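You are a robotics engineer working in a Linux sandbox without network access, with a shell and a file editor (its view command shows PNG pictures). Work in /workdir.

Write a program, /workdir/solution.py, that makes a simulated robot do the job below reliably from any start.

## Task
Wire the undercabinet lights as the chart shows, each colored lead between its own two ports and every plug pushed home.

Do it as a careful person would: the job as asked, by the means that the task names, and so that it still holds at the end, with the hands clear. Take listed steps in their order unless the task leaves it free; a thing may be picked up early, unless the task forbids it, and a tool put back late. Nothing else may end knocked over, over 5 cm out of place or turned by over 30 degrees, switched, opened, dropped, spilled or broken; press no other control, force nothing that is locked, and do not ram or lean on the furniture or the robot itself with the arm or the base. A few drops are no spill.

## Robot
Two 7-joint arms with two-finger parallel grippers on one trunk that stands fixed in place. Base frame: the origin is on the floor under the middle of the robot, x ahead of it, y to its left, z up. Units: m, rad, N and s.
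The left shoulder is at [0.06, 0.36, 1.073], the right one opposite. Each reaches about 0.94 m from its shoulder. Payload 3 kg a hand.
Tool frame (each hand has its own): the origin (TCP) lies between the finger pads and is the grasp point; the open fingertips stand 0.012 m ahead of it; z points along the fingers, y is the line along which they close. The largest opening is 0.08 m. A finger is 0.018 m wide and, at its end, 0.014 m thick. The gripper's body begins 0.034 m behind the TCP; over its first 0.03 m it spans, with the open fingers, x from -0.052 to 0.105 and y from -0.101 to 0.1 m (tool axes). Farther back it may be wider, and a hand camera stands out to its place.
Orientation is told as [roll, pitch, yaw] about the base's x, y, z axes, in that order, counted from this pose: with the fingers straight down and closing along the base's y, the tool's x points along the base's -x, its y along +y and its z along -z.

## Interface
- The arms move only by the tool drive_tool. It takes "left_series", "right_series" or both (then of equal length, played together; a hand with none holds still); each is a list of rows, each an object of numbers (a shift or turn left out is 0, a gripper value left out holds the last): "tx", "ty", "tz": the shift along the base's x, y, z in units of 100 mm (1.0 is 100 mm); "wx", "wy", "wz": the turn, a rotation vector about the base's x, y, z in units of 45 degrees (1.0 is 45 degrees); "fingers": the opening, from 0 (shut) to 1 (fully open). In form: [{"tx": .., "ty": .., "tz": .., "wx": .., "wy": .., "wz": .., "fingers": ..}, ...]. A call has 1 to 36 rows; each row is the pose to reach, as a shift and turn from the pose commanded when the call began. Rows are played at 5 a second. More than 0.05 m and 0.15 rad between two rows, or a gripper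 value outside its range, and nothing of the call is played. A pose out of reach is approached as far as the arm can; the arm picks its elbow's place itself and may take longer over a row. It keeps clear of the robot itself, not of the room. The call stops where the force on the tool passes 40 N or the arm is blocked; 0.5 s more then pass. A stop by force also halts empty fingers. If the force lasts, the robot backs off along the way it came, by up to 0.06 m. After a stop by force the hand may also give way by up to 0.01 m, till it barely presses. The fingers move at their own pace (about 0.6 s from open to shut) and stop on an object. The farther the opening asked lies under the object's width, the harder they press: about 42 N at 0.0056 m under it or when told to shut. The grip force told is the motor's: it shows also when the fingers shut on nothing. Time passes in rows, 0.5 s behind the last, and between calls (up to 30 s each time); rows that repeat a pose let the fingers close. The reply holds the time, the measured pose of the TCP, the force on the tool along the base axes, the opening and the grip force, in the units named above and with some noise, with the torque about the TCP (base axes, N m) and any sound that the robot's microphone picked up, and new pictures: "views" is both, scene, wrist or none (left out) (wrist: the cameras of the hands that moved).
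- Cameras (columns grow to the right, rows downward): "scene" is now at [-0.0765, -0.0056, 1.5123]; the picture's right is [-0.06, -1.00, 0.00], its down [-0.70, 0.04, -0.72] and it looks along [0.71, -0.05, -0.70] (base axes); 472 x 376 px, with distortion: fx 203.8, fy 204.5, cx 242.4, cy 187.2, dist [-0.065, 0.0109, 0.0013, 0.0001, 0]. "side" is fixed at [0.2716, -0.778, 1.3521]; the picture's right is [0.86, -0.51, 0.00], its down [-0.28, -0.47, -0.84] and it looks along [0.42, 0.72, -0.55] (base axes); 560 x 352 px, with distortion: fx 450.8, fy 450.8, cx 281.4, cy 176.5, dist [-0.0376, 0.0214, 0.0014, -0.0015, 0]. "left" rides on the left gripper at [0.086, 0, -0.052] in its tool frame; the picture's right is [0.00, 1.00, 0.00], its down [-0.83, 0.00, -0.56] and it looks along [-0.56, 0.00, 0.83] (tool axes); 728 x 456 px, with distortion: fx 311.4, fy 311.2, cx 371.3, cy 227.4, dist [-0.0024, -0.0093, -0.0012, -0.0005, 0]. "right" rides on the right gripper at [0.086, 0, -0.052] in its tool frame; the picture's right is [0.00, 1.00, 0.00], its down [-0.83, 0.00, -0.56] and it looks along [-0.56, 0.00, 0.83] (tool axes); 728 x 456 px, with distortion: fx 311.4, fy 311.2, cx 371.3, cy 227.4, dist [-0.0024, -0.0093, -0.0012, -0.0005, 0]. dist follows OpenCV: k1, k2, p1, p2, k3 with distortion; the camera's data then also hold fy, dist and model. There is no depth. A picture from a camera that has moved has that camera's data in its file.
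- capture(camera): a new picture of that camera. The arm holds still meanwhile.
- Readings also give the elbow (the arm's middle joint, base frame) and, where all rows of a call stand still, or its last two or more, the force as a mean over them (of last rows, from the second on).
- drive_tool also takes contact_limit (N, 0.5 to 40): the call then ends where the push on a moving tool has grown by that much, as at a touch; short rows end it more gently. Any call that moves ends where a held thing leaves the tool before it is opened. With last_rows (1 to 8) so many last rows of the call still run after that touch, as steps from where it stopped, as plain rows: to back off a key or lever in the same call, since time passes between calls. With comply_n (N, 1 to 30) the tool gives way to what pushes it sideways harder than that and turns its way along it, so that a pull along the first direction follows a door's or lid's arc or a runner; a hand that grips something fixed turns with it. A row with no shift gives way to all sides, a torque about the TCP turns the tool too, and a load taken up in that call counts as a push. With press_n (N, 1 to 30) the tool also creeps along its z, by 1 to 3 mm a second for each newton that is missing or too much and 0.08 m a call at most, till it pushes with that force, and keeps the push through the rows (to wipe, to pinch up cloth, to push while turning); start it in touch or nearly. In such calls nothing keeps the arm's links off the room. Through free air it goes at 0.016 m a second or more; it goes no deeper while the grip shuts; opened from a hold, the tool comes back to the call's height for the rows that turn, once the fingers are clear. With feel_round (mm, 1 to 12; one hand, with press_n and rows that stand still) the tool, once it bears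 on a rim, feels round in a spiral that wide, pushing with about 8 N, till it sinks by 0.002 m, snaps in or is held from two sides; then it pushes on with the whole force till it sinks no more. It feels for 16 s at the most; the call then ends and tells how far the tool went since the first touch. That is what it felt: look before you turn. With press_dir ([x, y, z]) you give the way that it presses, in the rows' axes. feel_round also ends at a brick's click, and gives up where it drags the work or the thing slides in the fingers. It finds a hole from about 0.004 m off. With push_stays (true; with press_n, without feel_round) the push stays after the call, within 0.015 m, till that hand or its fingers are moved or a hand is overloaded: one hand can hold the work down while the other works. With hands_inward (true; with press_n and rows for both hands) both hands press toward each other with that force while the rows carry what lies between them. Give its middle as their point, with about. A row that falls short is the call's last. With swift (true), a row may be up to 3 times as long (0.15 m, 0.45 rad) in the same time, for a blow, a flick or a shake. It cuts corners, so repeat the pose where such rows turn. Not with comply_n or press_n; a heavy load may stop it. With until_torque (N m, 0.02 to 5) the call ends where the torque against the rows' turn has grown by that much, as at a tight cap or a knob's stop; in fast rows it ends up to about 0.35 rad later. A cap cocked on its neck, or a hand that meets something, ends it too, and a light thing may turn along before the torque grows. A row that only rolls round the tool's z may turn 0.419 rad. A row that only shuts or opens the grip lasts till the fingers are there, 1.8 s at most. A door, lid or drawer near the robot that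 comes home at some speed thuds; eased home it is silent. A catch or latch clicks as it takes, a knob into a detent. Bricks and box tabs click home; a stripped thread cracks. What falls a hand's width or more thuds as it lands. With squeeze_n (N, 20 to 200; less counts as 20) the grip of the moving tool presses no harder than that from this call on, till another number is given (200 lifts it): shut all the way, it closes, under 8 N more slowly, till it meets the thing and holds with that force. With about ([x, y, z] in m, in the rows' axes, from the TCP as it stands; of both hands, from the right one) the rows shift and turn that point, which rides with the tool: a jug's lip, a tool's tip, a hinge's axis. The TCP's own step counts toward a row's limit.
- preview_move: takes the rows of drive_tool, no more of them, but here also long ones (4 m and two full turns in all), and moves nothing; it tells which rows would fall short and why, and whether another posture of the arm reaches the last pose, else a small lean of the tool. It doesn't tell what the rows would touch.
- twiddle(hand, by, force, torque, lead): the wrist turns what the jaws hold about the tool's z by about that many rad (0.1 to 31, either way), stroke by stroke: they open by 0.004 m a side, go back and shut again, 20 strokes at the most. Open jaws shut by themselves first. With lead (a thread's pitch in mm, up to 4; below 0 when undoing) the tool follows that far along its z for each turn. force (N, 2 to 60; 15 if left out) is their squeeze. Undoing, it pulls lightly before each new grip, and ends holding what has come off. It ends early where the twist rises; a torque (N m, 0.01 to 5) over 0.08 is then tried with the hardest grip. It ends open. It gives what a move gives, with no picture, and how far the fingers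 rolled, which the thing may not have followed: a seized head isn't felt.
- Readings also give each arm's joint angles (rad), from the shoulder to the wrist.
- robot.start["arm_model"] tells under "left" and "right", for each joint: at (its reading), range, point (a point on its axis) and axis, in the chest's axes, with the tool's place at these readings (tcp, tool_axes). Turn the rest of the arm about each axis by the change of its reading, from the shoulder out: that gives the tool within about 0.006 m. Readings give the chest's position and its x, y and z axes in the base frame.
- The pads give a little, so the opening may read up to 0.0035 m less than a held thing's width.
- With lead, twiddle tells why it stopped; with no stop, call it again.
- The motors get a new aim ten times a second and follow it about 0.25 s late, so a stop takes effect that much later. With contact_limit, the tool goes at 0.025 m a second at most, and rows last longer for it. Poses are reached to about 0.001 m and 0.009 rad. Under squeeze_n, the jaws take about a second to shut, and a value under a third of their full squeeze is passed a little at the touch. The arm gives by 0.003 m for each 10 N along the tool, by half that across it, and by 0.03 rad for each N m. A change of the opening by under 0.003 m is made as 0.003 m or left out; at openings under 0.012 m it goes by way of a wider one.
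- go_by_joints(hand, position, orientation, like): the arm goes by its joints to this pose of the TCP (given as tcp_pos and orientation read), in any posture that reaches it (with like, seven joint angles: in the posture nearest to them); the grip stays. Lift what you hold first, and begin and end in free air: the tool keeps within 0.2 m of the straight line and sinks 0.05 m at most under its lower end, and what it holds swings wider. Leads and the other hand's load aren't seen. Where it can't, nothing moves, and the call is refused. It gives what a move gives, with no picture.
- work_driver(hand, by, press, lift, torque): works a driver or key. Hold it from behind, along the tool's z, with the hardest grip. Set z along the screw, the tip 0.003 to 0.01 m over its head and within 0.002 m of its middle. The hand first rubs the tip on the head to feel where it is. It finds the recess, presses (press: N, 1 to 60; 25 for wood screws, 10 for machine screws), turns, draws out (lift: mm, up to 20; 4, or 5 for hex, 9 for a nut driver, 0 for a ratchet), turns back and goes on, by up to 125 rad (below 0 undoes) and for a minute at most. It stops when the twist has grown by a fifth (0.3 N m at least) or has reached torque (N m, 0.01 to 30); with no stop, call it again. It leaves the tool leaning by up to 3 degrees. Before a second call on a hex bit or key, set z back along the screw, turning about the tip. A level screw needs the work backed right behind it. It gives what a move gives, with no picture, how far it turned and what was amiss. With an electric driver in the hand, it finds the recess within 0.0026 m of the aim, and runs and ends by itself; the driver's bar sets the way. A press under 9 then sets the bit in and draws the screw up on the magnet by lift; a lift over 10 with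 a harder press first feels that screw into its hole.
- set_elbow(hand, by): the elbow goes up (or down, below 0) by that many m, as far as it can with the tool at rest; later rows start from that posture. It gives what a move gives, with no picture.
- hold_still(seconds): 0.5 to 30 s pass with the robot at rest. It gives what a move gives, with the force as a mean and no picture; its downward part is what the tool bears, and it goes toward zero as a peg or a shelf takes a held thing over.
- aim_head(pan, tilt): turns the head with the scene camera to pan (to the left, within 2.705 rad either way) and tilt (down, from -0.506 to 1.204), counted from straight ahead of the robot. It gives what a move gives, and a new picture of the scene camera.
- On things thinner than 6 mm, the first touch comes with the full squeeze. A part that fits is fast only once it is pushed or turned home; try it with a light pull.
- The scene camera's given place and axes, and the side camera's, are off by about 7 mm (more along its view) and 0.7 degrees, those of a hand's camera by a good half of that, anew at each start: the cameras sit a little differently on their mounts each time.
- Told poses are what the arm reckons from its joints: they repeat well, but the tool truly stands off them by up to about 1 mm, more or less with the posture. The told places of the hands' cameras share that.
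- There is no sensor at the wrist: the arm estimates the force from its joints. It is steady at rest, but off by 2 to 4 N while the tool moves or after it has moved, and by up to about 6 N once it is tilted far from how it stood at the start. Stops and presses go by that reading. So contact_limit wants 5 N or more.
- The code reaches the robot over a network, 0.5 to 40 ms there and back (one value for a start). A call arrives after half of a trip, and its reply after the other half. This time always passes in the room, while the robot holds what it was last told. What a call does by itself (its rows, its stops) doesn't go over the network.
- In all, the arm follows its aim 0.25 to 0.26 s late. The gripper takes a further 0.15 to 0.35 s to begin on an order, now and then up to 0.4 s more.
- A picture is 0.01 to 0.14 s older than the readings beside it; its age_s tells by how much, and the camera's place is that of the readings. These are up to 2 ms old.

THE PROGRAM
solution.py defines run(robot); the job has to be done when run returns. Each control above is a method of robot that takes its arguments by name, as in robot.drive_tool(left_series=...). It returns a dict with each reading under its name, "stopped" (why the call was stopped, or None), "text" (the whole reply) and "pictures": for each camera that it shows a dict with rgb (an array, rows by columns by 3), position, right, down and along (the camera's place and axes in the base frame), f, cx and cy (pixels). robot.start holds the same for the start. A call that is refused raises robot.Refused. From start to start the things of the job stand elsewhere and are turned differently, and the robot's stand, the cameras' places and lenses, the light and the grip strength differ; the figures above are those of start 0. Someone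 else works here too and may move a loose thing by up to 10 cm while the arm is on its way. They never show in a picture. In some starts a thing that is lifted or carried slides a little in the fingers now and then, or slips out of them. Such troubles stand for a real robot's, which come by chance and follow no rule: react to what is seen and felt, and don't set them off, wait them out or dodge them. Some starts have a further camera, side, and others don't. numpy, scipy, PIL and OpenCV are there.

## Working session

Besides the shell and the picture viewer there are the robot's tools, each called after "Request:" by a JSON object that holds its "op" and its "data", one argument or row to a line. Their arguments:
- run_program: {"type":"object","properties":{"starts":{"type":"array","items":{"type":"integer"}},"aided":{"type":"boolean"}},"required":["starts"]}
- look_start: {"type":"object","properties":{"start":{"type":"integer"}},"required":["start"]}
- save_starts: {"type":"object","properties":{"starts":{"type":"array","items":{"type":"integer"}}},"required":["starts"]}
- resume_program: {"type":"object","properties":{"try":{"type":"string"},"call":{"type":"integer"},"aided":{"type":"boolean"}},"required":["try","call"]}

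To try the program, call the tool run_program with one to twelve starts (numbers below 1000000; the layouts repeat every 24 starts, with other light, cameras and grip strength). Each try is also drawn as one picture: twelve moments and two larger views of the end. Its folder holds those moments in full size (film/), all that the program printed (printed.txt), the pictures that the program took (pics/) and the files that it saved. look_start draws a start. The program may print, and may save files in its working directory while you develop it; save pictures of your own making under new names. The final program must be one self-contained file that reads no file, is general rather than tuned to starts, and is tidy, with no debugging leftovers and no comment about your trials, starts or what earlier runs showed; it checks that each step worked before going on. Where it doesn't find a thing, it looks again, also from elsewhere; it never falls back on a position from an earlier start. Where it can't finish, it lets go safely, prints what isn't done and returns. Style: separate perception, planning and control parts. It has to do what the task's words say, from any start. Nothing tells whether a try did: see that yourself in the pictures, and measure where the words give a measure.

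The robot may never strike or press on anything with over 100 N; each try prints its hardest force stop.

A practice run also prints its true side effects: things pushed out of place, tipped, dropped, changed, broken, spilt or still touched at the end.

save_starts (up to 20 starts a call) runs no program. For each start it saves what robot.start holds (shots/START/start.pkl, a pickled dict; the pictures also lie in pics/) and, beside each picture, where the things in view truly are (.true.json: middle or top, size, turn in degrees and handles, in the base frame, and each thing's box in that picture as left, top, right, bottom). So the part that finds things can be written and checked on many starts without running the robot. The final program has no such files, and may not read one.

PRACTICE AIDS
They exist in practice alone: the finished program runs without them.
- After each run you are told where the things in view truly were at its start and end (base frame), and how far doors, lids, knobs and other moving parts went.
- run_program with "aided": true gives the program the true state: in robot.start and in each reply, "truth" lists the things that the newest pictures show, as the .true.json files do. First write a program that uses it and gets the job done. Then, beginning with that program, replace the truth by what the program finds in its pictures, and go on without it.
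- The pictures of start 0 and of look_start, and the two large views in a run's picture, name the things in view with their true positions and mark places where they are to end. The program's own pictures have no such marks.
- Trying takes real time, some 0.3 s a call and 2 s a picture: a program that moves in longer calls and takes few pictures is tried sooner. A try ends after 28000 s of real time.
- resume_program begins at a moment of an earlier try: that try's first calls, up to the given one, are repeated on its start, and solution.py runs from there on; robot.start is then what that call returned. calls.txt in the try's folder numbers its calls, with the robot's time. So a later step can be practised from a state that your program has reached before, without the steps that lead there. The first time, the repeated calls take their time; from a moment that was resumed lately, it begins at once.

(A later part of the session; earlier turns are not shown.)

View /workdir/v/a.png

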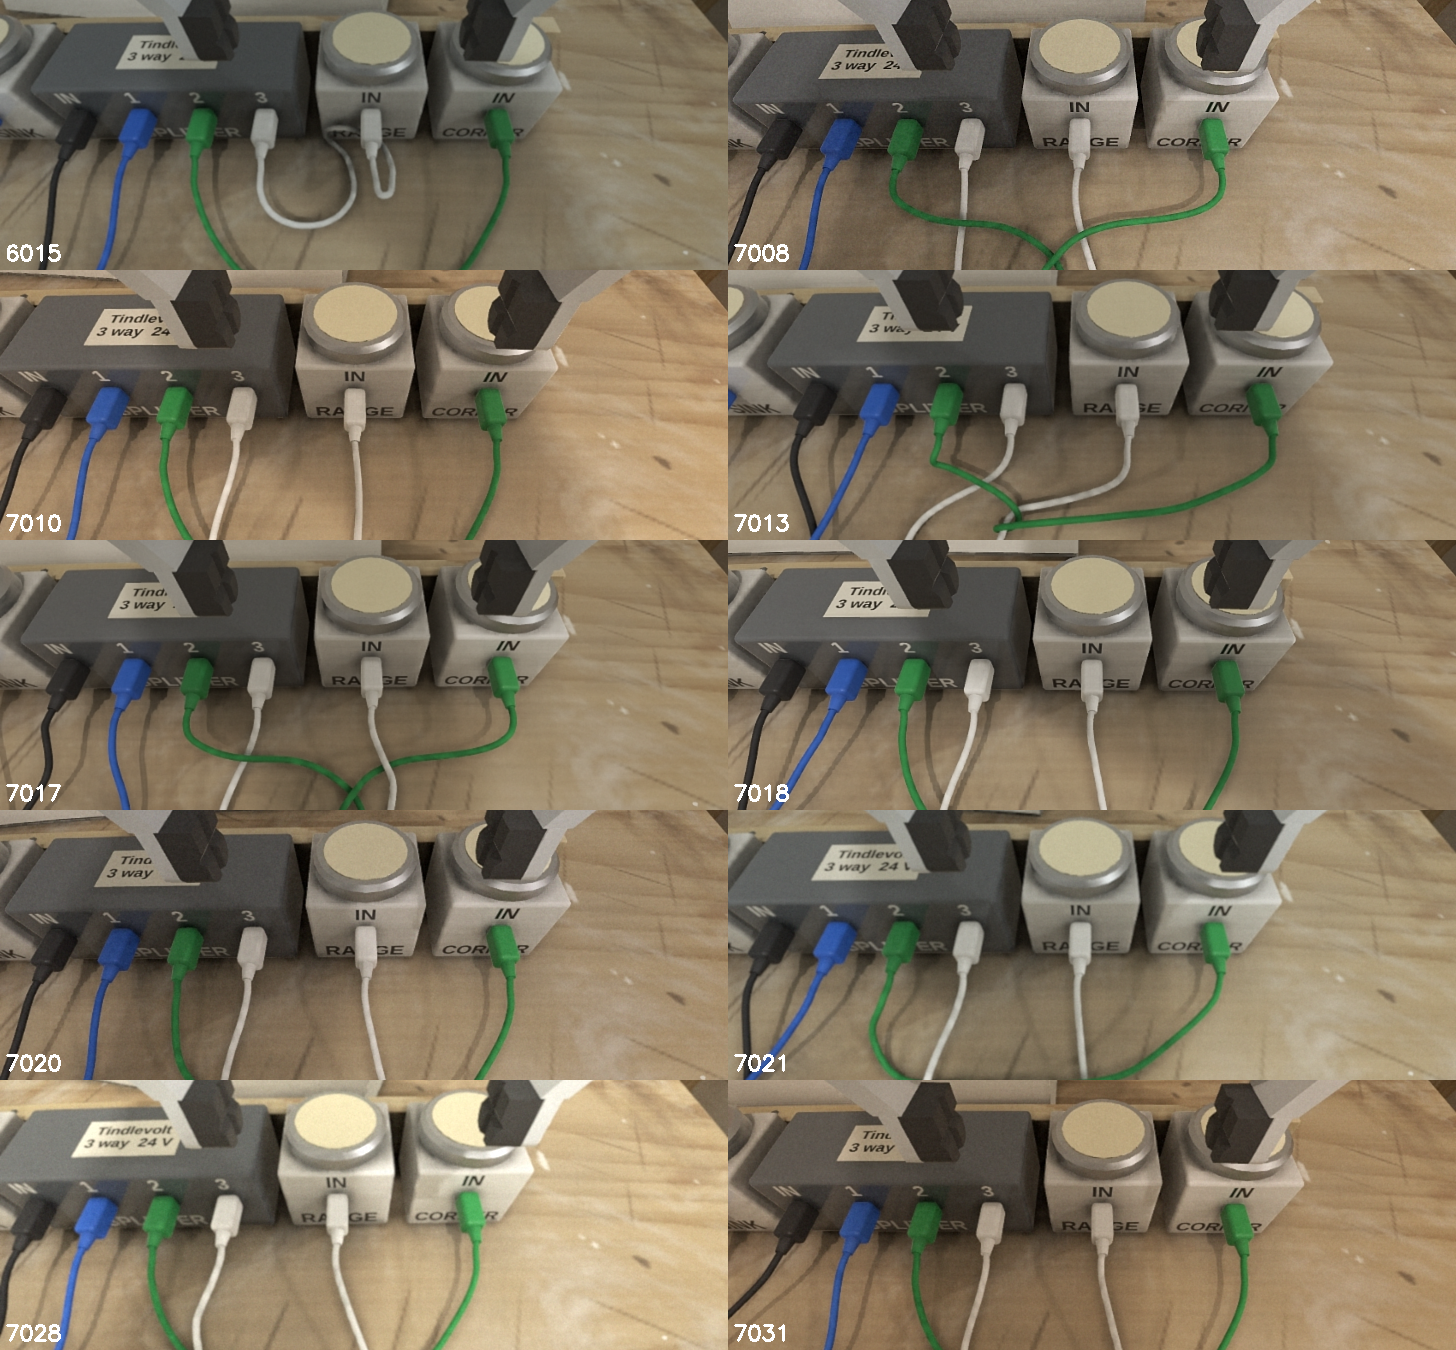

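Request:
{"op": "run_program", "data": {
  "starts": [8016,8017,8018,8019,8020,8021,8022,8023,8024,8025,8026,8027]
}}

```text
start 8016: the program ran to its end; ended at 589 s after 263 calls; force stops 1, the hardest at 43 N; side effects: none; picture: runs/030_start8016/film.png
truly, at the start (base frame, m): yellow lead middle [0.532, 0.25, 0.74]; yellow plug middle [0.628, 0.228, 0.747], turned -119.0 degrees; yellow plug middle [0.601, 0.179, 0.747], turned -119.0 degrees; red lead middle [0.562, 0.1, 0.742]; red plug middle [0.658, 0.127, 0.747], turned -91.0 degrees; red plug middle [0.657, 0.071, 0.747], turned -91.0 degrees; blue lead middle [0.663, -0.023, 0.743]; blue plug middle [0.752, 0.021, 0.747], turned -80.0 degrees; blue plug middle [0.762, -0.034, 0.747], turned -80.0 degrees; black lead middle [0.659, -0.168, 0.743]; black plug middle [0.743, -0.115, 0.747], turned -74.0 degrees; black plug middle [0.758, -0.169, 0.747], turned -74.0 degrees; white lead middle [0.688, -0.334, 0.743]; white plug middle [0.75, -0.252, 0.747], turned -58.0 degrees; white plug middle [0.779, -0.299, 0.747], turned -58.0 degrees; green lead middle [0.534, -0.309, 0.741]
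truly, at the end (base frame, m): yellow lead middle [0.719, 0.102, 0.767]; yellow plug middle [0.786, 0.045, 0.774], turned -90.0 degrees; yellow plug middle [0.785, 0.155, 0.776], turned -90.0 degrees; red lead middle [0.694, 0.158, 0.756]; red plug middle [0.786, 0.225, 0.775], turned -90.0 degrees; red plug middle [0.786, 0.09, 0.775], turned -90.0 degrees; blue lead middle [0.693, -0.138, 0.757]; blue plug middle [0.786, -0.078, 0.775], turned -90.0 degrees; blue plug middle [0.786, -0.198, 0.775], turned -90.0 degrees; black lead middle [0.695, -0.078, 0.758]; black plug middle [0.786, 0.0, 0.775], turned -90.0 degrees; black plug middle [0.786, -0.153, 0.775], turned -90.0 degrees; white lead middle [0.691, -0.334, 0.757]; white plug middle [0.786, -0.289, 0.775], turned -90.0 degrees; white plug middle [0.786, -0.364, 0.775], turned -89.0 degrees; green lead middle [0.726, -0.349, 0.769]
All plugs are home. On the way: the plug is harder to take than it seemed (2), the lead is caught (1).

start 8017: the program ran to its end; ended at 482 s after 215 calls; force stops 2, the hardest at 45 N; side effects: none; picture: runs/030_start8017/film.png
truly, at the start (base frame, m): yellow lead middle [0.644, 0.245, 0.743]; yellow plug middle [0.74, 0.22, 0.747], turned -121.0 degrees; yellow plug middle [0.711, 0.172, 0.747], turned -121.0 degrees; red lead middle [0.631, 0.096, 0.743]; red plug middle [0.725, 0.128, 0.747], turned -88.0 degrees; red plug middle [0.727, 0.072, 0.747], turned -88.0 degrees; blue lead middle [0.656, -0.032, 0.744]; blue plug middle [0.757, 0.002, 0.747], turned -87.0 degrees; blue plug middle [0.745, -0.052, 0.747], turned -82.0 degrees; black lead middle [0.641, -0.118, 0.745]; black plug middle [0.734, -0.104, 0.747], turned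 -100.0 degrees; black plug middle [0.736, -0.155, 0.747], turned -96.0 degrees; white lead middle [0.609, -0.256, 0.743]; white plug middle [0.704, -0.228, 0.747], turned -89.0 degrees; white plug middle [0.705, -0.284, 0.747], turned -90.0 degrees; green lead middle [0.621, -0.377, 0.743]
truly, at the end (base frame, m): yellow lead middle [0.693, 0.102, 0.757]; yellow plug middle [0.786, 0.155, 0.775], turned -90.0 degrees; yellow plug middle [0.786, 0.045, 0.775], turned -90.0 degrees; red lead middle [0.698, 0.142, 0.756]; red plug middle [0.786, 0.225, 0.775], turned -90.0 degrees; red plug middle [0.786, 0.09, 0.775], turned -90.0 degrees; blue lead middle [0.693, -0.138, 0.758]; blue plug middle [0.786, -0.078, 0.775], turned -90.0 degrees; blue plug middle [0.786, -0.199, 0.775], turned -91.0 degrees; black lead middle [0.696, -0.079, 0.757]; black plug middle [0.786, 0.0, 0.775], turned -90.0 degrees; black plug middle [0.786, -0.154, 0.775], turned -90.0 degrees; white lead middle [0.692, -0.326, 0.757]; white plug middle [0.786, -0.289, 0.775], turned -90.0 degrees; white plug middle [0.786, -0.364, 0.775], turned -90.0 degrees; green lead middle [0.703, -0.35, 0.763]
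All plugs are home.

start 8018: the program ran to its end; ended at 551 s after 243 calls; force stops 1, the hardest at 48 N; side effects: none; picture: runs/030_start8018/film.png
truly, at the start (base frame, m): yellow lead middle [0.606, 0.381, 0.743]; yellow plug middle [0.703, 0.395, 0.747], turned -98.0 degrees; yellow plug middle [0.695, 0.339, 0.747], turned -98.0 degrees; red lead middle [0.65, 0.297, 0.743]; red plug middle [0.753, 0.286, 0.747], turned -126.0 degrees; red plug middle [0.721, 0.241, 0.747], turned -126.0 degrees; blue lead middle [0.55, 0.104, 0.742]; blue plug middle [0.646, 0.131, 0.747], turned -91.0 degrees; blue plug middle [0.645, 0.075, 0.747], turned -91.0 degrees; black lead middle [0.624, -0.024, 0.743]; black plug middle [0.707, 0.03, 0.747], turned -73.0 degrees; black plug middle [0.723, -0.024, 0.747], turned -73.0 degrees; white lead middle [0.585, -0.122, 0.743]; white plug middle [0.679, -0.091, 0.747], turned -89.0 degrees; white plug middle [0.681, -0.147, 0.747], turned -89.0 degrees; green lead middle [0.575, -0.28, 0.743]
truly, at the end (base frame, m): yellow lead middle [0.694, 0.251, 0.757]; yellow plug middle [0.786, 0.305, 0.775], turned -90.0 degrees; yellow plug middle [0.786, 0.195, 0.775], turned -90.0 degrees; red lead middle [0.696, 0.293, 0.757]; red plug middle [0.786, 0.375, 0.775], turned -90.0 degrees; red plug middle [0.786, 0.24, 0.775], turned -91.0 degrees; blue lead middle [0.693, 0.012, 0.757]; blue plug middle [0.786, 0.072, 0.775], turned -90.0 degrees; blue plug middle [0.786, -0.049, 0.775], turned -90.0 degrees; black lead middle [0.695, 0.071, 0.758]; black plug middle [0.786, 0.15, 0.775], turned -90.0 degrees; black plug middle [0.786, -0.004, 0.775], turned -90.0 degrees; white lead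 middle [0.692, -0.182, 0.764]; white plug middle [0.785, -0.139, 0.775], turned -90.0 degrees; white plug middle [0.786, -0.214, 0.775], turned -90.0 degrees; green lead middle [0.703, -0.201, 0.766]
All plugs are home. On the way: the fingers do not hold the plug (1), something was heard to fall (1).

start 8019: the program ran to its end; ended at 542 s after 234 calls; force stops 2, the hardest at 43 N; side effects: none; picture: runs/030_start8019/film.png
truly, at the start (base frame, m): yellow lead middle [0.637, 0.163, 0.743]; yellow plug middle [0.716, 0.223, 0.747], turned -69.0 degrees; yellow plug middle [0.736, 0.17, 0.747], turned -69.0 degrees; red lead middle [0.651, 0.084, 0.744]; red plug middle [0.747, 0.055, 0.747], turned -123.0 degrees; red plug middle [0.715, 0.009, 0.747], turned -123.0 degrees; blue lead middle [0.584, -0.116, 0.743]; blue plug middle [0.673, -0.062, 0.747], turned -70.0 degrees; blue plug middle [0.682, -0.13, 0.747], turned -82.0 degrees; black lead middle [0.659, -0.185, 0.743]; black plug middle [0.753, -0.155, 0.747], turned -90.0 degrees; black plug middle [0.755, -0.211, 0.747], turned -88.0 degrees; white lead middle [0.662, -0.311, 0.743]; white plug middle [0.747, -0.26, 0.747], turned -75.0 degrees; white plug middle [0.762, -0.314, 0.747], turned -75.0 degrees; green lead middle [0.664, -0.5, 0.743]
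truly, at the end (base frame, m): yellow lead middle [0.697, 0.059, 0.766]; yellow plug middle [0.785, 0.105, 0.775], turned -90.0 degrees; yellow plug middle [0.786, -0.005, 0.775], turned -92.0 degrees; red lead middle [0.696, 0.091, 0.763]; red plug middle [0.786, 0.175, 0.775], turned -89.0 degrees; red plug middle [0.786, 0.04, 0.775], turned -90.0 degrees; blue lead middle [0.694, -0.177, 0.759]; blue plug middle [0.786, -0.128, 0.775], turned -90.0 degrees; blue plug middle [0.786, -0.248, 0.775], turned -90.0 degrees; black lead middle [0.706, -0.154, 0.763]; black plug middle [0.786, -0.05, 0.775], turned -89.0 degrees; black plug middle [0.786, -0.204, 0.775], turned -90.0 degrees; white lead middle [0.692, -0.377, 0.757]; white plug middle [0.786, -0.339, 0.775], turned -90.0 degrees; white plug middle [0.786, -0.414, 0.775], turned -90.0 degrees; green lead middle [0.703, -0.398, 0.762]
All plugs are home.

start 8020: the program ran to its end; ended at 453 s after 205 calls; force stops 0; side effects: none; picture: runs/030_start8020/film.png
truly, at the start (base frame, m): yellow lead middle [0.601, 0.26, 0.743]; yellow plug middle [0.699, 0.276, 0.747], turned -97.0 degrees; yellow plug middle [0.692, 0.22, 0.747], turned -97.0 degrees; red lead middle [0.648, 0.094, 0.743]; red plug middle [0.716, 0.166, 0.747], turned -60.0 degrees; red plug middle [0.745, 0.117, 0.747], turned -60.0 degrees; blue lead middle [0.558, -0.002, 0.742]; blue plug middle [0.651, 0.031, 0.747], turned -87.0 degrees; blue plug middle [0.654, -0.025, 0.747], turned -87.0 degrees; black lead middle [0.669, -0.062, 0.743]; black plug middle [0.756, 0.0, 0.747], turned -96.0 degrees; black plug middle [0.749, -0.056, 0.747], turned -96.0 degrees; white lead middle [0.634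, -0.244, 0.744]; white plug middle [0.736, -0.245, 0.747], turned -106.0 degrees; white plug middle [0.715, -0.3, 0.749], turned -107.0 degrees; green lead middle [0.661, -0.324, 0.743]
truly, at the end (base frame, m): yellow lead middle [0.693, 0.153, 0.757]; yellow plug middle [0.786, 0.205, 0.775], turned -90.0 degrees; yellow plug middle [0.785, 0.095, 0.775], turned -92.0 degrees; red lead middle [0.694, 0.203, 0.757]; red plug middle [0.786, 0.275, 0.775], turned -92.0 degrees; red plug middle [0.786, 0.14, 0.775], turned -90.0 degrees; blue lead middle [0.693, -0.091, 0.758]; blue plug middle [0.785, -0.029, 0.775], turned -89.0 degrees; blue plug middle [0.786, -0.149, 0.775], turned -90.0 degrees; black lead middle [0.703, -0.044, 0.762]; black plug middle [0.786, 0.05, 0.775], turned -90.0 degrees; black plug middle [0.786, -0.104, 0.775], turned -91.0 degrees; white lead middle [0.692, -0.279, 0.757]; white plug middle [0.786, -0.239, 0.775], turned -90.0 degrees; white plug middle [0.786, -0.314, 0.775], turned -90.0 degrees; green lead middle [0.703, -0.299, 0.763]
All plugs are home.

start 8021: the program ran to its end; ended at 1352 s after 586 calls; force stops 5, the hardest at 48 N; side effects: none; picture: runs/030_start8021/film.png
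truly, at the start (base frame, m): yellow lead middle [0.55, 0.417, 0.742]; yellow plug middle [0.648, 0.404, 0.747], turned -113.0 degrees; yellow plug middle [0.626, 0.353, 0.747], turned -113.0 degrees; red lead middle [0.6, 0.262, 0.743]; red plug middle [0.692, 0.296, 0.747], turned -85.0 degrees; red plug middle [0.697, 0.241, 0.747], turned -88.0 degrees; blue lead middle [0.639, 0.168, 0.743]; blue plug middle [0.736, 0.145, 0.747], turned -120.0 degrees; blue plug middle [0.708, 0.097, 0.747], turned -120.0 degrees; black lead middle [0.633, -0.04, 0.743]; black plug middle [0.724, 0.001, 0.747], turned -82.0 degrees; black plug middle [0.732, -0.054, 0.747], turned -82.0 degrees; white lead middle [0.628, -0.206, 0.744]; white plug middle [0.71, -0.147, 0.747], turned -73.0 degrees; white plug middle [0.725, -0.201, 0.748], turned -69.0 degrees; green lead middle [0.65, -0.295, 0.745]
truly, at the end (base frame, m): yellow lead middle [0.693, 0.25, 0.76]; yellow plug middle [0.786, 0.305, 0.775], turned -90.0 degrees; yellow plug middle [0.786, 0.195, 0.775], turned -90.0 degrees; red lead middle [0.694, 0.308, 0.757]; red plug middle [0.786, 0.375, 0.775], turned -90.0 degrees; red plug middle [0.786, 0.24, 0.775], turned -90.0 degrees; blue lead middle [0.71, 0.008, 0.764]; blue plug middle [0.786, -0.049, 0.775], turned -91.0 degrees; blue plug middle [0.785, 0.071, 0.774], turned -89.0 degrees; black lead middle [0.697, 0.071, 0.761]; black plug middle [0.786, 0.15, 0.775], turned -90.0 degrees; black plug middle [0.786, -0.004, 0.775], turned -90.0 degrees; white lead middle [0.697, -0.172, 0.77]; white plug middle [0.785, -0.139, 0.776], turned -171.0 degrees; white plug middle [0.785, -0.214, 0.774], turned -90.0 degrees; green lead middle [0.76, -0.187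, 0.763]
All plugs are home. On the way: the lead is caught (2), the plug did not go into its port (3), the plug is harder to take than it seemed (1), the fingers do not hold the plug (2), a lead has moved (3).

start 8022: the program ran to its end; ended at 487 s after 215 calls; force stops 0; side effects: none; picture: runs/030_start8022/film.png
truly, at the start (base frame, m): yellow lead middle [0.584, 0.238, 0.743]; yellow plug middle [0.681, 0.216, 0.747], turned -119.0 degrees; yellow plug middle [0.653, 0.167, 0.747], turned -119.0 degrees; red lead middle [0.578, 0.046, 0.743]; red plug middle [0.672, 0.079, 0.747], turned -87.0 degrees; red plug middle [0.675, 0.023, 0.747], turned -87.0 degrees; blue lead middle [0.641, -0.076, 0.743]; blue plug middle [0.736, -0.047, 0.747], turned -89.0 degrees; blue plug middle [0.736, -0.103, 0.747], turned -89.0 degrees; black lead middle [0.669, -0.199, 0.743]; black plug middle [0.743, -0.146, 0.747], turned -58.0 degrees; black plug middle [0.772, -0.193, 0.747], turned -58.0 degrees; white lead middle [0.613, -0.276, 0.743]; white plug middle [0.707, -0.246, 0.747], turned -89.0 degrees; white plug middle [0.709, -0.302, 0.747], turned -89.0 degrees; green lead middle [0.606, -0.424, 0.743]
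truly, at the end (base frame, m): yellow lead middle [0.692, 0.116, 0.76]; yellow plug middle [0.786, 0.155, 0.775], turned -90.0 degrees; yellow plug middle [0.785, 0.046, 0.775], turned -93.0 degrees; red lead middle [0.693, 0.157, 0.76]; red plug middle [0.786, 0.225, 0.775], turned -90.0 degrees; red plug middle [0.786, 0.09, 0.775], turned -90.0 degrees; blue lead middle [0.695, -0.121, 0.758]; blue plug middle [0.786, -0.078, 0.775], turned -90.0 degrees; blue plug middle [0.786, -0.199, 0.775], turned -90.0 degrees; black lead middle [0.699, -0.093, 0.763]; black plug middle [0.786, -0.001, 0.775], turned -89.0 degrees; black plug middle [0.785, -0.154, 0.775], turned -89.0 degrees; white lead middle [0.692, -0.326, 0.757]; white plug middle [0.786, -0.289, 0.775], turned -90.0 degrees; white plug middle [0.786, -0.364, 0.775], turned -90.0 degrees; green lead middle [0.703, -0.349, 0.763]
All plugs are home. On the way: the lead is caught (1).

start 8023: the program ran to its end; ended at 526 s after 235 calls; force stops 1, the hardest at 46 N; side effects: none; picture: runs/030_start8023/film.png
truly, at the start (base frame, m): yellow lead middle [0.639, 0.238, 0.743]; yellow plug middle [0.735, 0.217, 0.747], turned -119.0 degrees; yellow plug middle [0.708, 0.168, 0.747], turned -119.0 degrees; red lead middle [0.594, 0.055, 0.743]; red plug middle [0.691, 0.079, 0.747], turned -92.0 degrees; red plug middle [0.688, 0.023, 0.747], turned -92.0 degrees; blue lead middle [0.599, -0.151, 0.743]; blue plug middle [0.677, -0.09, 0.747], turned -68.0 degrees; blue plug middle [0.698, -0.142, 0.747], turned -68.0 degrees; black lead middle [0.668, -0.238, 0.743]; black plug middle [0.756, -0.191, 0.747], turned -78.0 degrees; black plug middle [0.767,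 -0.246, 0.747], turned -78.0 degrees; white lead middle [0.598, -0.261, 0.744]; white plug middle [0.692, -0.295, 0.747], turned -125.0 degrees; white plug middle [0.658, -0.339, 0.747], turned -127.0 degrees; green lead middle [0.617, -0.409, 0.743]
truly, at the end (base frame, m): yellow lead middle [0.693, 0.05, 0.758]; yellow plug middle [0.786, 0.105, 0.775], turned -90.0 degrees; yellow plug middle [0.786, -0.005, 0.775], turned -90.0 degrees; red lead middle [0.694, 0.107, 0.757]; red plug middle [0.786, 0.175, 0.775], turned -90.0 degrees; red plug middle [0.786, 0.04, 0.775], turned -90.0 degrees; blue lead middle [0.697, -0.175, 0.756]; blue plug middle [0.786, -0.128, 0.775], turned -90.0 degrees; blue plug middle [0.786, -0.249, 0.775], turned -90.0 degrees; black lead middle [0.697, -0.139, 0.759]; black plug middle [0.786, -0.05, 0.775], turned -90.0 degrees; black plug middle [0.786, -0.204, 0.775], turned -90.0 degrees; white lead middle [0.692, -0.378, 0.757]; white plug middle [0.785, -0.339, 0.774], turned -90.0 degrees; white plug middle [0.785, -0.414, 0.775], turned -90.0 degrees; green lead middle [0.705, -0.399, 0.756]
All plugs are home.

start 8024: the program ran to its end; ended at 555 s after 244 calls; force stops 3, the hardest at 43 N; side effects: none; picture: runs/030_start8024/film.png
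truly, at the start (base frame, m): yellow lead middle [0.594, 0.275, 0.743]; yellow plug middle [0.692, 0.277, 0.747], turned -105.0 degrees; yellow plug middle [0.678, 0.223, 0.747], turned -105.0 degrees; red lead middle [0.597, 0.068, 0.743]; red plug middle [0.664, 0.142, 0.747], turned -59.0 degrees; red plug middle [0.693, 0.093, 0.747], turned -58.0 degrees; blue lead middle [0.555, 0.008, 0.744]; blue plug middle [0.65, 0.03, 0.747], turned -97.0 degrees; blue plug middle [0.65, -0.029, 0.747], turned -93.0 degrees; black lead middle [0.595, -0.157, 0.743]; black plug middle [0.679, -0.102, 0.747], turned -73.0 degrees; black plug middle [0.694, -0.156, 0.748], turned -75.0 degrees; white lead middle [0.628, -0.212, 0.744]; white plug middle [0.728, -0.222, 0.747], turned -109.0 degrees; white plug middle [0.706, -0.272, 0.747], turned -112.0 degrees; green lead middle [0.645, -0.384, 0.743]
truly, at the end (base frame, m): yellow lead middle [0.703, 0.137, 0.754]; yellow plug middle [0.786, 0.205, 0.775], turned -90.0 degrees; yellow plug middle [0.786, 0.095, 0.775], turned -93.0 degrees; red lead middle [0.694, 0.204, 0.757]; red plug middle [0.786, 0.275, 0.775], turned -90.0 degrees; red plug middle [0.786, 0.14, 0.775], turned -90.0 degrees; blue lead middle [0.694, -0.072, 0.759]; blue plug middle [0.785, -0.028, 0.775], turned -92.0 degrees; blue plug middle [0.786, -0.149, 0.775], turned -90.0 degrees; black lead middle [0.696, -0.023, 0.757]; black plug middle [0.786, 0.05, 0.775], turned -90.0 degrees; black plug middle [0.786, -0.104, 0.775], turned -90.0 degrees; white lead middle [0.694, -0.262, 0.757]; white plug middle [0.785, -0.238, 0.775], turned -93.0 degrees; white plug middle [0.786, -0.314, 0.775], turned -90.0 degrees; green lead middle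 [0.703, -0.299, 0.762]
All plugs are home. On the way: the lead is caught (1).

start 8025: the program ran to its end; ended at 497 s after 216 calls; force stops 0; side effects: none; picture: runs/030_start8025/film.png
truly, at the start (base frame, m): yellow lead middle [0.661, 0.277, 0.743]; yellow plug middle [0.757, 0.298, 0.747], turned -94.0 degrees; yellow plug middle [0.753, 0.242, 0.747], turned -94.0 degrees; red lead middle [0.551, 0.007, 0.742]; red plug middle [0.648, 0.029, 0.747], turned -94.0 degrees; red plug middle [0.645, -0.028, 0.748], turned -95.0 degrees; blue lead middle [0.641, -0.029, 0.744]; blue plug middle [0.744, 0.001, 0.747], turned -112.0 degrees; blue plug middle [0.723, -0.05, 0.747], turned -112.0 degrees; black lead middle [0.63, -0.219, 0.743]; black plug middle [0.72, -0.175, 0.747], turned -82.0 degrees; black plug middle [0.728, -0.231, 0.747], turned -80.0 degrees; white lead middle [0.625, -0.289, 0.744]; white plug middle [0.718, -0.267, 0.747], turned -95.0 degrees; white plug middle [0.723, -0.323, 0.747], turned -93.0 degrees; green lead middle [0.533, -0.332, 0.741]
truly, at the end (base frame, m): yellow lead middle [0.693, 0.1, 0.757]; yellow plug middle [0.786, 0.155, 0.775], turned -90.0 degrees; yellow plug middle [0.786, 0.045, 0.775], turned -90.0 degrees; red lead middle [0.694, 0.158, 0.759]; red plug middle [0.786, 0.225, 0.775], turned -90.0 degrees; red plug middle [0.786, 0.09, 0.775], turned -90.0 degrees; blue lead middle [0.698, -0.162, 0.758]; blue plug middle [0.786, -0.078, 0.775], turned -90.0 degrees; blue plug middle [0.786, -0.199, 0.775], turned -90.0 degrees; black lead middle [0.698, -0.082, 0.758]; black plug middle [0.786, 0.0, 0.775], turned -90.0 degrees; black plug middle [0.786, -0.154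, 0.775], turned -90.0 degrees; white lead middle [0.694, -0.323, 0.758]; white plug middle [0.786, -0.289, 0.775], turned -90.0 degrees; white plug middle [0.785, -0.364, 0.776], turned -90.0 degrees; green lead middle [0.727, -0.35, 0.768]
All plugs are home.

start 8026: the program ran to its end; ended at 663 s after 290 calls; force stops 5, the hardest at 49 N; side effects: none; picture: runs/030_start8026/film.png
truly, at the start (base frame, m): yellow lead middle [0.641, 0.447, 0.743]; yellow plug middle [0.733, 0.411, 0.747], turned -128.0 degrees; yellow plug middle [0.699, 0.367, 0.747], turned -128.0 degrees; red lead middle [0.675, 0.164, 0.743]; red plug middle [0.746, 0.233, 0.747], turned -62.0 degrees; red plug middle [0.772, 0.184, 0.747], turned -62.0 degrees; blue lead middle [0.621, 0.079, 0.744]; blue plug middle [0.694, 0.151, 0.748], turned -59.0 degrees; blue plug middle [0.715, 0.099, 0.747], turned -61.0 degrees; black lead middle [0.622, 0.008, 0.745]; black plug middle [0.721, -0.008, 0.747], turned -114.0 degrees; black plug middle [0.696, -0.056, 0.747], turned -115.0 degrees; white lead middle [0.613, -0.127, 0.743]; white plug middle [0.71, -0.115, 0.747], turned -97.0 degrees; white plug middle [0.704, -0.17, 0.747], turned -102.0 degrees; green lead middle [0.572, -0.221, 0.743]
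truly, at the end (base frame, m): yellow lead middle [0.672, 0.37, 0.753]; yellow plug middle [0.666, 0.381, 0.75], turned 15.0 degrees; yellow plug middle [0.731, 0.488, 0.748], turned 7.0 degrees; red lead middle [0.694, 0.309, 0.756]; red plug middle [0.786, 0.375, 0.775], turned -90.0 degrees; red plug middle [0.786, 0.24, 0.775], turned -90.0 degrees; blue lead middle [0.716, 0.34, 0.757]; blue plug middle [0.684, 0.334, 0.763], turned -99.0 degrees; blue plug middle [0.631, 0.302, 0.747], turned -141.0 degrees; black lead middle [0.694, 0.064, 0.773]; black plug middle [0.785, 0.149, 0.775], turned -88.0 degrees; black plug middle [0.786, -0.004, 0.775], turned -91.0 degrees; white lead middle [0.692, -0.175, 0.757]; white plug middle [0.786, -0.139, 0.775], turned -90.0 degrees; white plug middle [0.786, -0.214, 0.775], turned -90.0 degrees; green lead middle [0.703, -0.199, 0.763]
Not done: yellow in port 2 from the left, yellow in port 4 from the left, blue in port 6 from the left, blue in port 8 from the left. On the way: the plug is harder to take than it seemed (1), the hand did not get over the plug (1), something kept the fingers from coming down (1), something was heard to fall (3).

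start 8027: the program ran to its end; ended at 469 s after 207 calls; force stops 2, the hardest at 45 N; side effects: none; picture: runs/030_start8027/film.png
truly, at the start (base frame, m): yellow lead middle [0.646, 0.229, 0.743]; yellow plug middle [0.745, 0.227, 0.747], turned -107.0 degrees; yellow plug middle [0.729, 0.174, 0.747], turned -107.0 degrees; red lead middle [0.589, 0.112, 0.743]; red plug middle [0.689, 0.11, 0.747], turned -107.0 degrees; red plug middle [0.672, 0.057, 0.747], turned -107.0 degrees; blue lead middle [0.659, -0.073, 0.743]; blue plug middle [0.743, -0.022, 0.747], turned -75.0 degrees; blue plug middle [0.758, -0.076, 0.747], turned -75.0 degrees; black lead middle [0.602, -0.16, 0.743]; black plug middle [0.701, -0.154, 0.747], turned -103.0 degrees; black plug middle [0.689, -0.208, 0.747], turned -103.0 degrees; white lead middle [0.652, -0.262, 0.743]; white plug middle [0.75, -0.248, 0.747], turned -98.0 degrees; white plug middle [0.742, -0.303, 0.747], turned -98.0 degrees; green lead middle [0.671, -0.522, 0.743]
truly, at the end (base frame, m): yellow lead middle [0.694, 0.116, 0.758]; yellow plug middle [0.786, 0.155, 0.775], turned -90.0 degrees; yellow plug middle [0.785, 0.045, 0.774], turned -90.0 degrees; red lead middle [0.698, 0.139, 0.758]; red plug middle [0.786, 0.224, 0.775], turned -89.0 degrees; red plug middle [0.786, 0.09, 0.775], turned -90.0 degrees; blue lead middle [0.694, -0.123, 0.758]; blue plug middle [0.786, -0.078, 0.775], turned -90.0 degrees; blue plug middle [0.785, -0.199, 0.774], turned -91.0 degrees; black lead middle [0.701, -0.098, 0.76]; black plug middle [0.786, -0.001, 0.775], turned -89.0 degrees; black plug middle [0.786, -0.154, 0.775], turned -90.0 degrees; white lead middle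 [0.7, -0.348, 0.759]; white plug middle [0.786, -0.289, 0.775], turned -90.0 degrees; white plug middle [0.786, -0.364, 0.775], turned -90.0 degrees; green lead middle [0.702, -0.348, 0.762]
All plugs are home.
```

```bash
cd /workdir; ls runs/030_start8026 | head; cat runs/030_start8026/printed.txt; ls runs/030_start8026/pics | wc -l; wc -l runs/030_start8026/calls.txt; cat dev/seq.py; cat dev/replay.py | head -80
```

```text
calls.txt
film
film.png
pics
printed.txt
solution.py
Not done: yellow in port 2 from the left, yellow in port 4 from the left, blue in port 6 from the left, blue in port 8 from the left. On the way: the plug is harder to take than it seemed (1), the hand did not get over the plug (1), something kept the fingers from coming down (1), something was heard to fall (3).
312
290 runs/030_start8026/calls.txt
from lib import *
# seq.py run first last : per errand: survey view near the errand, top view, hover, line-up
R=Run(sys.argv[1]);S=R.of('survey');rows=[]
for n in map(int,sys.argv[2:]):
    i,e=S[n];j=S[n+1][0] if n+1<len(S) else len(R.L);rest={x['kind']:x for x in R.L[i+1:j]}
    E=R.errand(rest['confirm']['errand'] if 'confirm' in rest else e['errand']) if e['errand'] else None
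    c=E.plug.pose.p[1] if E else 0
    top=topview([R.plug(p) for p in e['plugs']],R.ports,E,1100)[:330];x0=int(np.clip((0.5-c)*1100-240,0,620));top=top[:,x0:x0+480].copy()
    cv2.putText(top,str(n),(5,320),0,0.8,(255,255,255),2)
    V=[R.view(v) for v in e['views'][:2]];v=min(V,key=lambda v:abs(v.pose.p[1]-c))
    u=int(np.clip(v.project([-0.08,c,0])[0]-240,0,248))
    t=[top,v.rgb[:330,u:u+480][::-1,::-1]]
    for k,sl in (('hover',np.s_[40:370,130:610]),('line',np.s_[120:450,210:530])):
        t.append(R.view(rest[k]['view']).rgb[sl][::-1,::-1] if k in rest else np.zeros((456,728,3),np.uint8)[sl])
    rows.append(np.hstack(t))
save(np.vstack(rows))
from lib import *
class Plain:
    """calibration of a run without log"""
    def __init__(s,name):
        s.dir=f'{HERE}/../runs/{name}';s.nums={k:sorted(int(os.path.basename(f)[:3]) for f in glob.glob(s.dir+f'/pics/*_{k}.png')) for k in SIDES}
        c=s.dir+'/cal.pkl'
        if os.path.exists(c):
            m,b,s.ports=pickle.load(open(c,'rb'));s.mount={k:Pose(*x) for k,x in m.items()};s.bench={k:Pose(*x) for k,x in b.items()}
        else:
            s.mount=dict.fromkeys(SIDES,SAME_PLACE);s.bench=dict.fromkeys(SIDES,SAME_PLACE);pts=[];m={}
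            V=lambda k,n:[s.view(i,k) for i in s.nums[k][:n]]
            for k in SIDES:
                v=V(k,5);m[k],p=calibrate_mount(v,matched_features(v),(24.0,9.0,3.0,1.8));pts.append(p)
            b=find_bench(np.vstack(pts),rough_top(np.vstack(pts)),0.5);b=Pose(np.r_[b.p[:2],0.740],b.axes);s.mount=m;s.bench=dict.fromkeys(SIDES,b)
            for k in SIDES*2:
                mo,be=refine_calibration(V(k,8));s.mount[k]=s.mount[k]@mo;s.bench[k]=s.bench[k]@be
            for k in SIDES: s.mount[k]=s.mount[k].shifted((-finger_offset(V(k,8)),0,0))
            gap=sideways_gap(V('left',8),V('right',8))
            for k,g in zip(SIDES,(1,-1)): s.bench[k]=s.bench[k].shifted(s.bench[k].axes[:,1]*g*gap/2)
            s.ports=find_ports(V('left',8)+V('right',8),12)
            pickle.dump(({k:(x.p,x.axes) for k,x in s.mount.items()},{k:(x.p,x.axes) for k,x in s.bench.items()},s.ports),open(c,'wb'))
        s.chart=tuple(dict(r='red',y='yellow',k='black',b='blue',g='green',w='white')[c] for c in 'ryrykbkbgwwg');s.sh={k:b.inverse().apply(SHOULDERS[k]) for k,b in s.bench.items()}
    def view(s,n,k,opening=0.08): return View(picture(s.dir+f'/pics/{n:03d}_{k}.png'),opening,s.mount[k],s.bench[k].inverse())
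    def both(s,*ns): return [s.view(n,k) for n in ns for k in SIDES]
    def pairs(s): return [n for n in s.nums['left'] if n in s.nums['right']]
```

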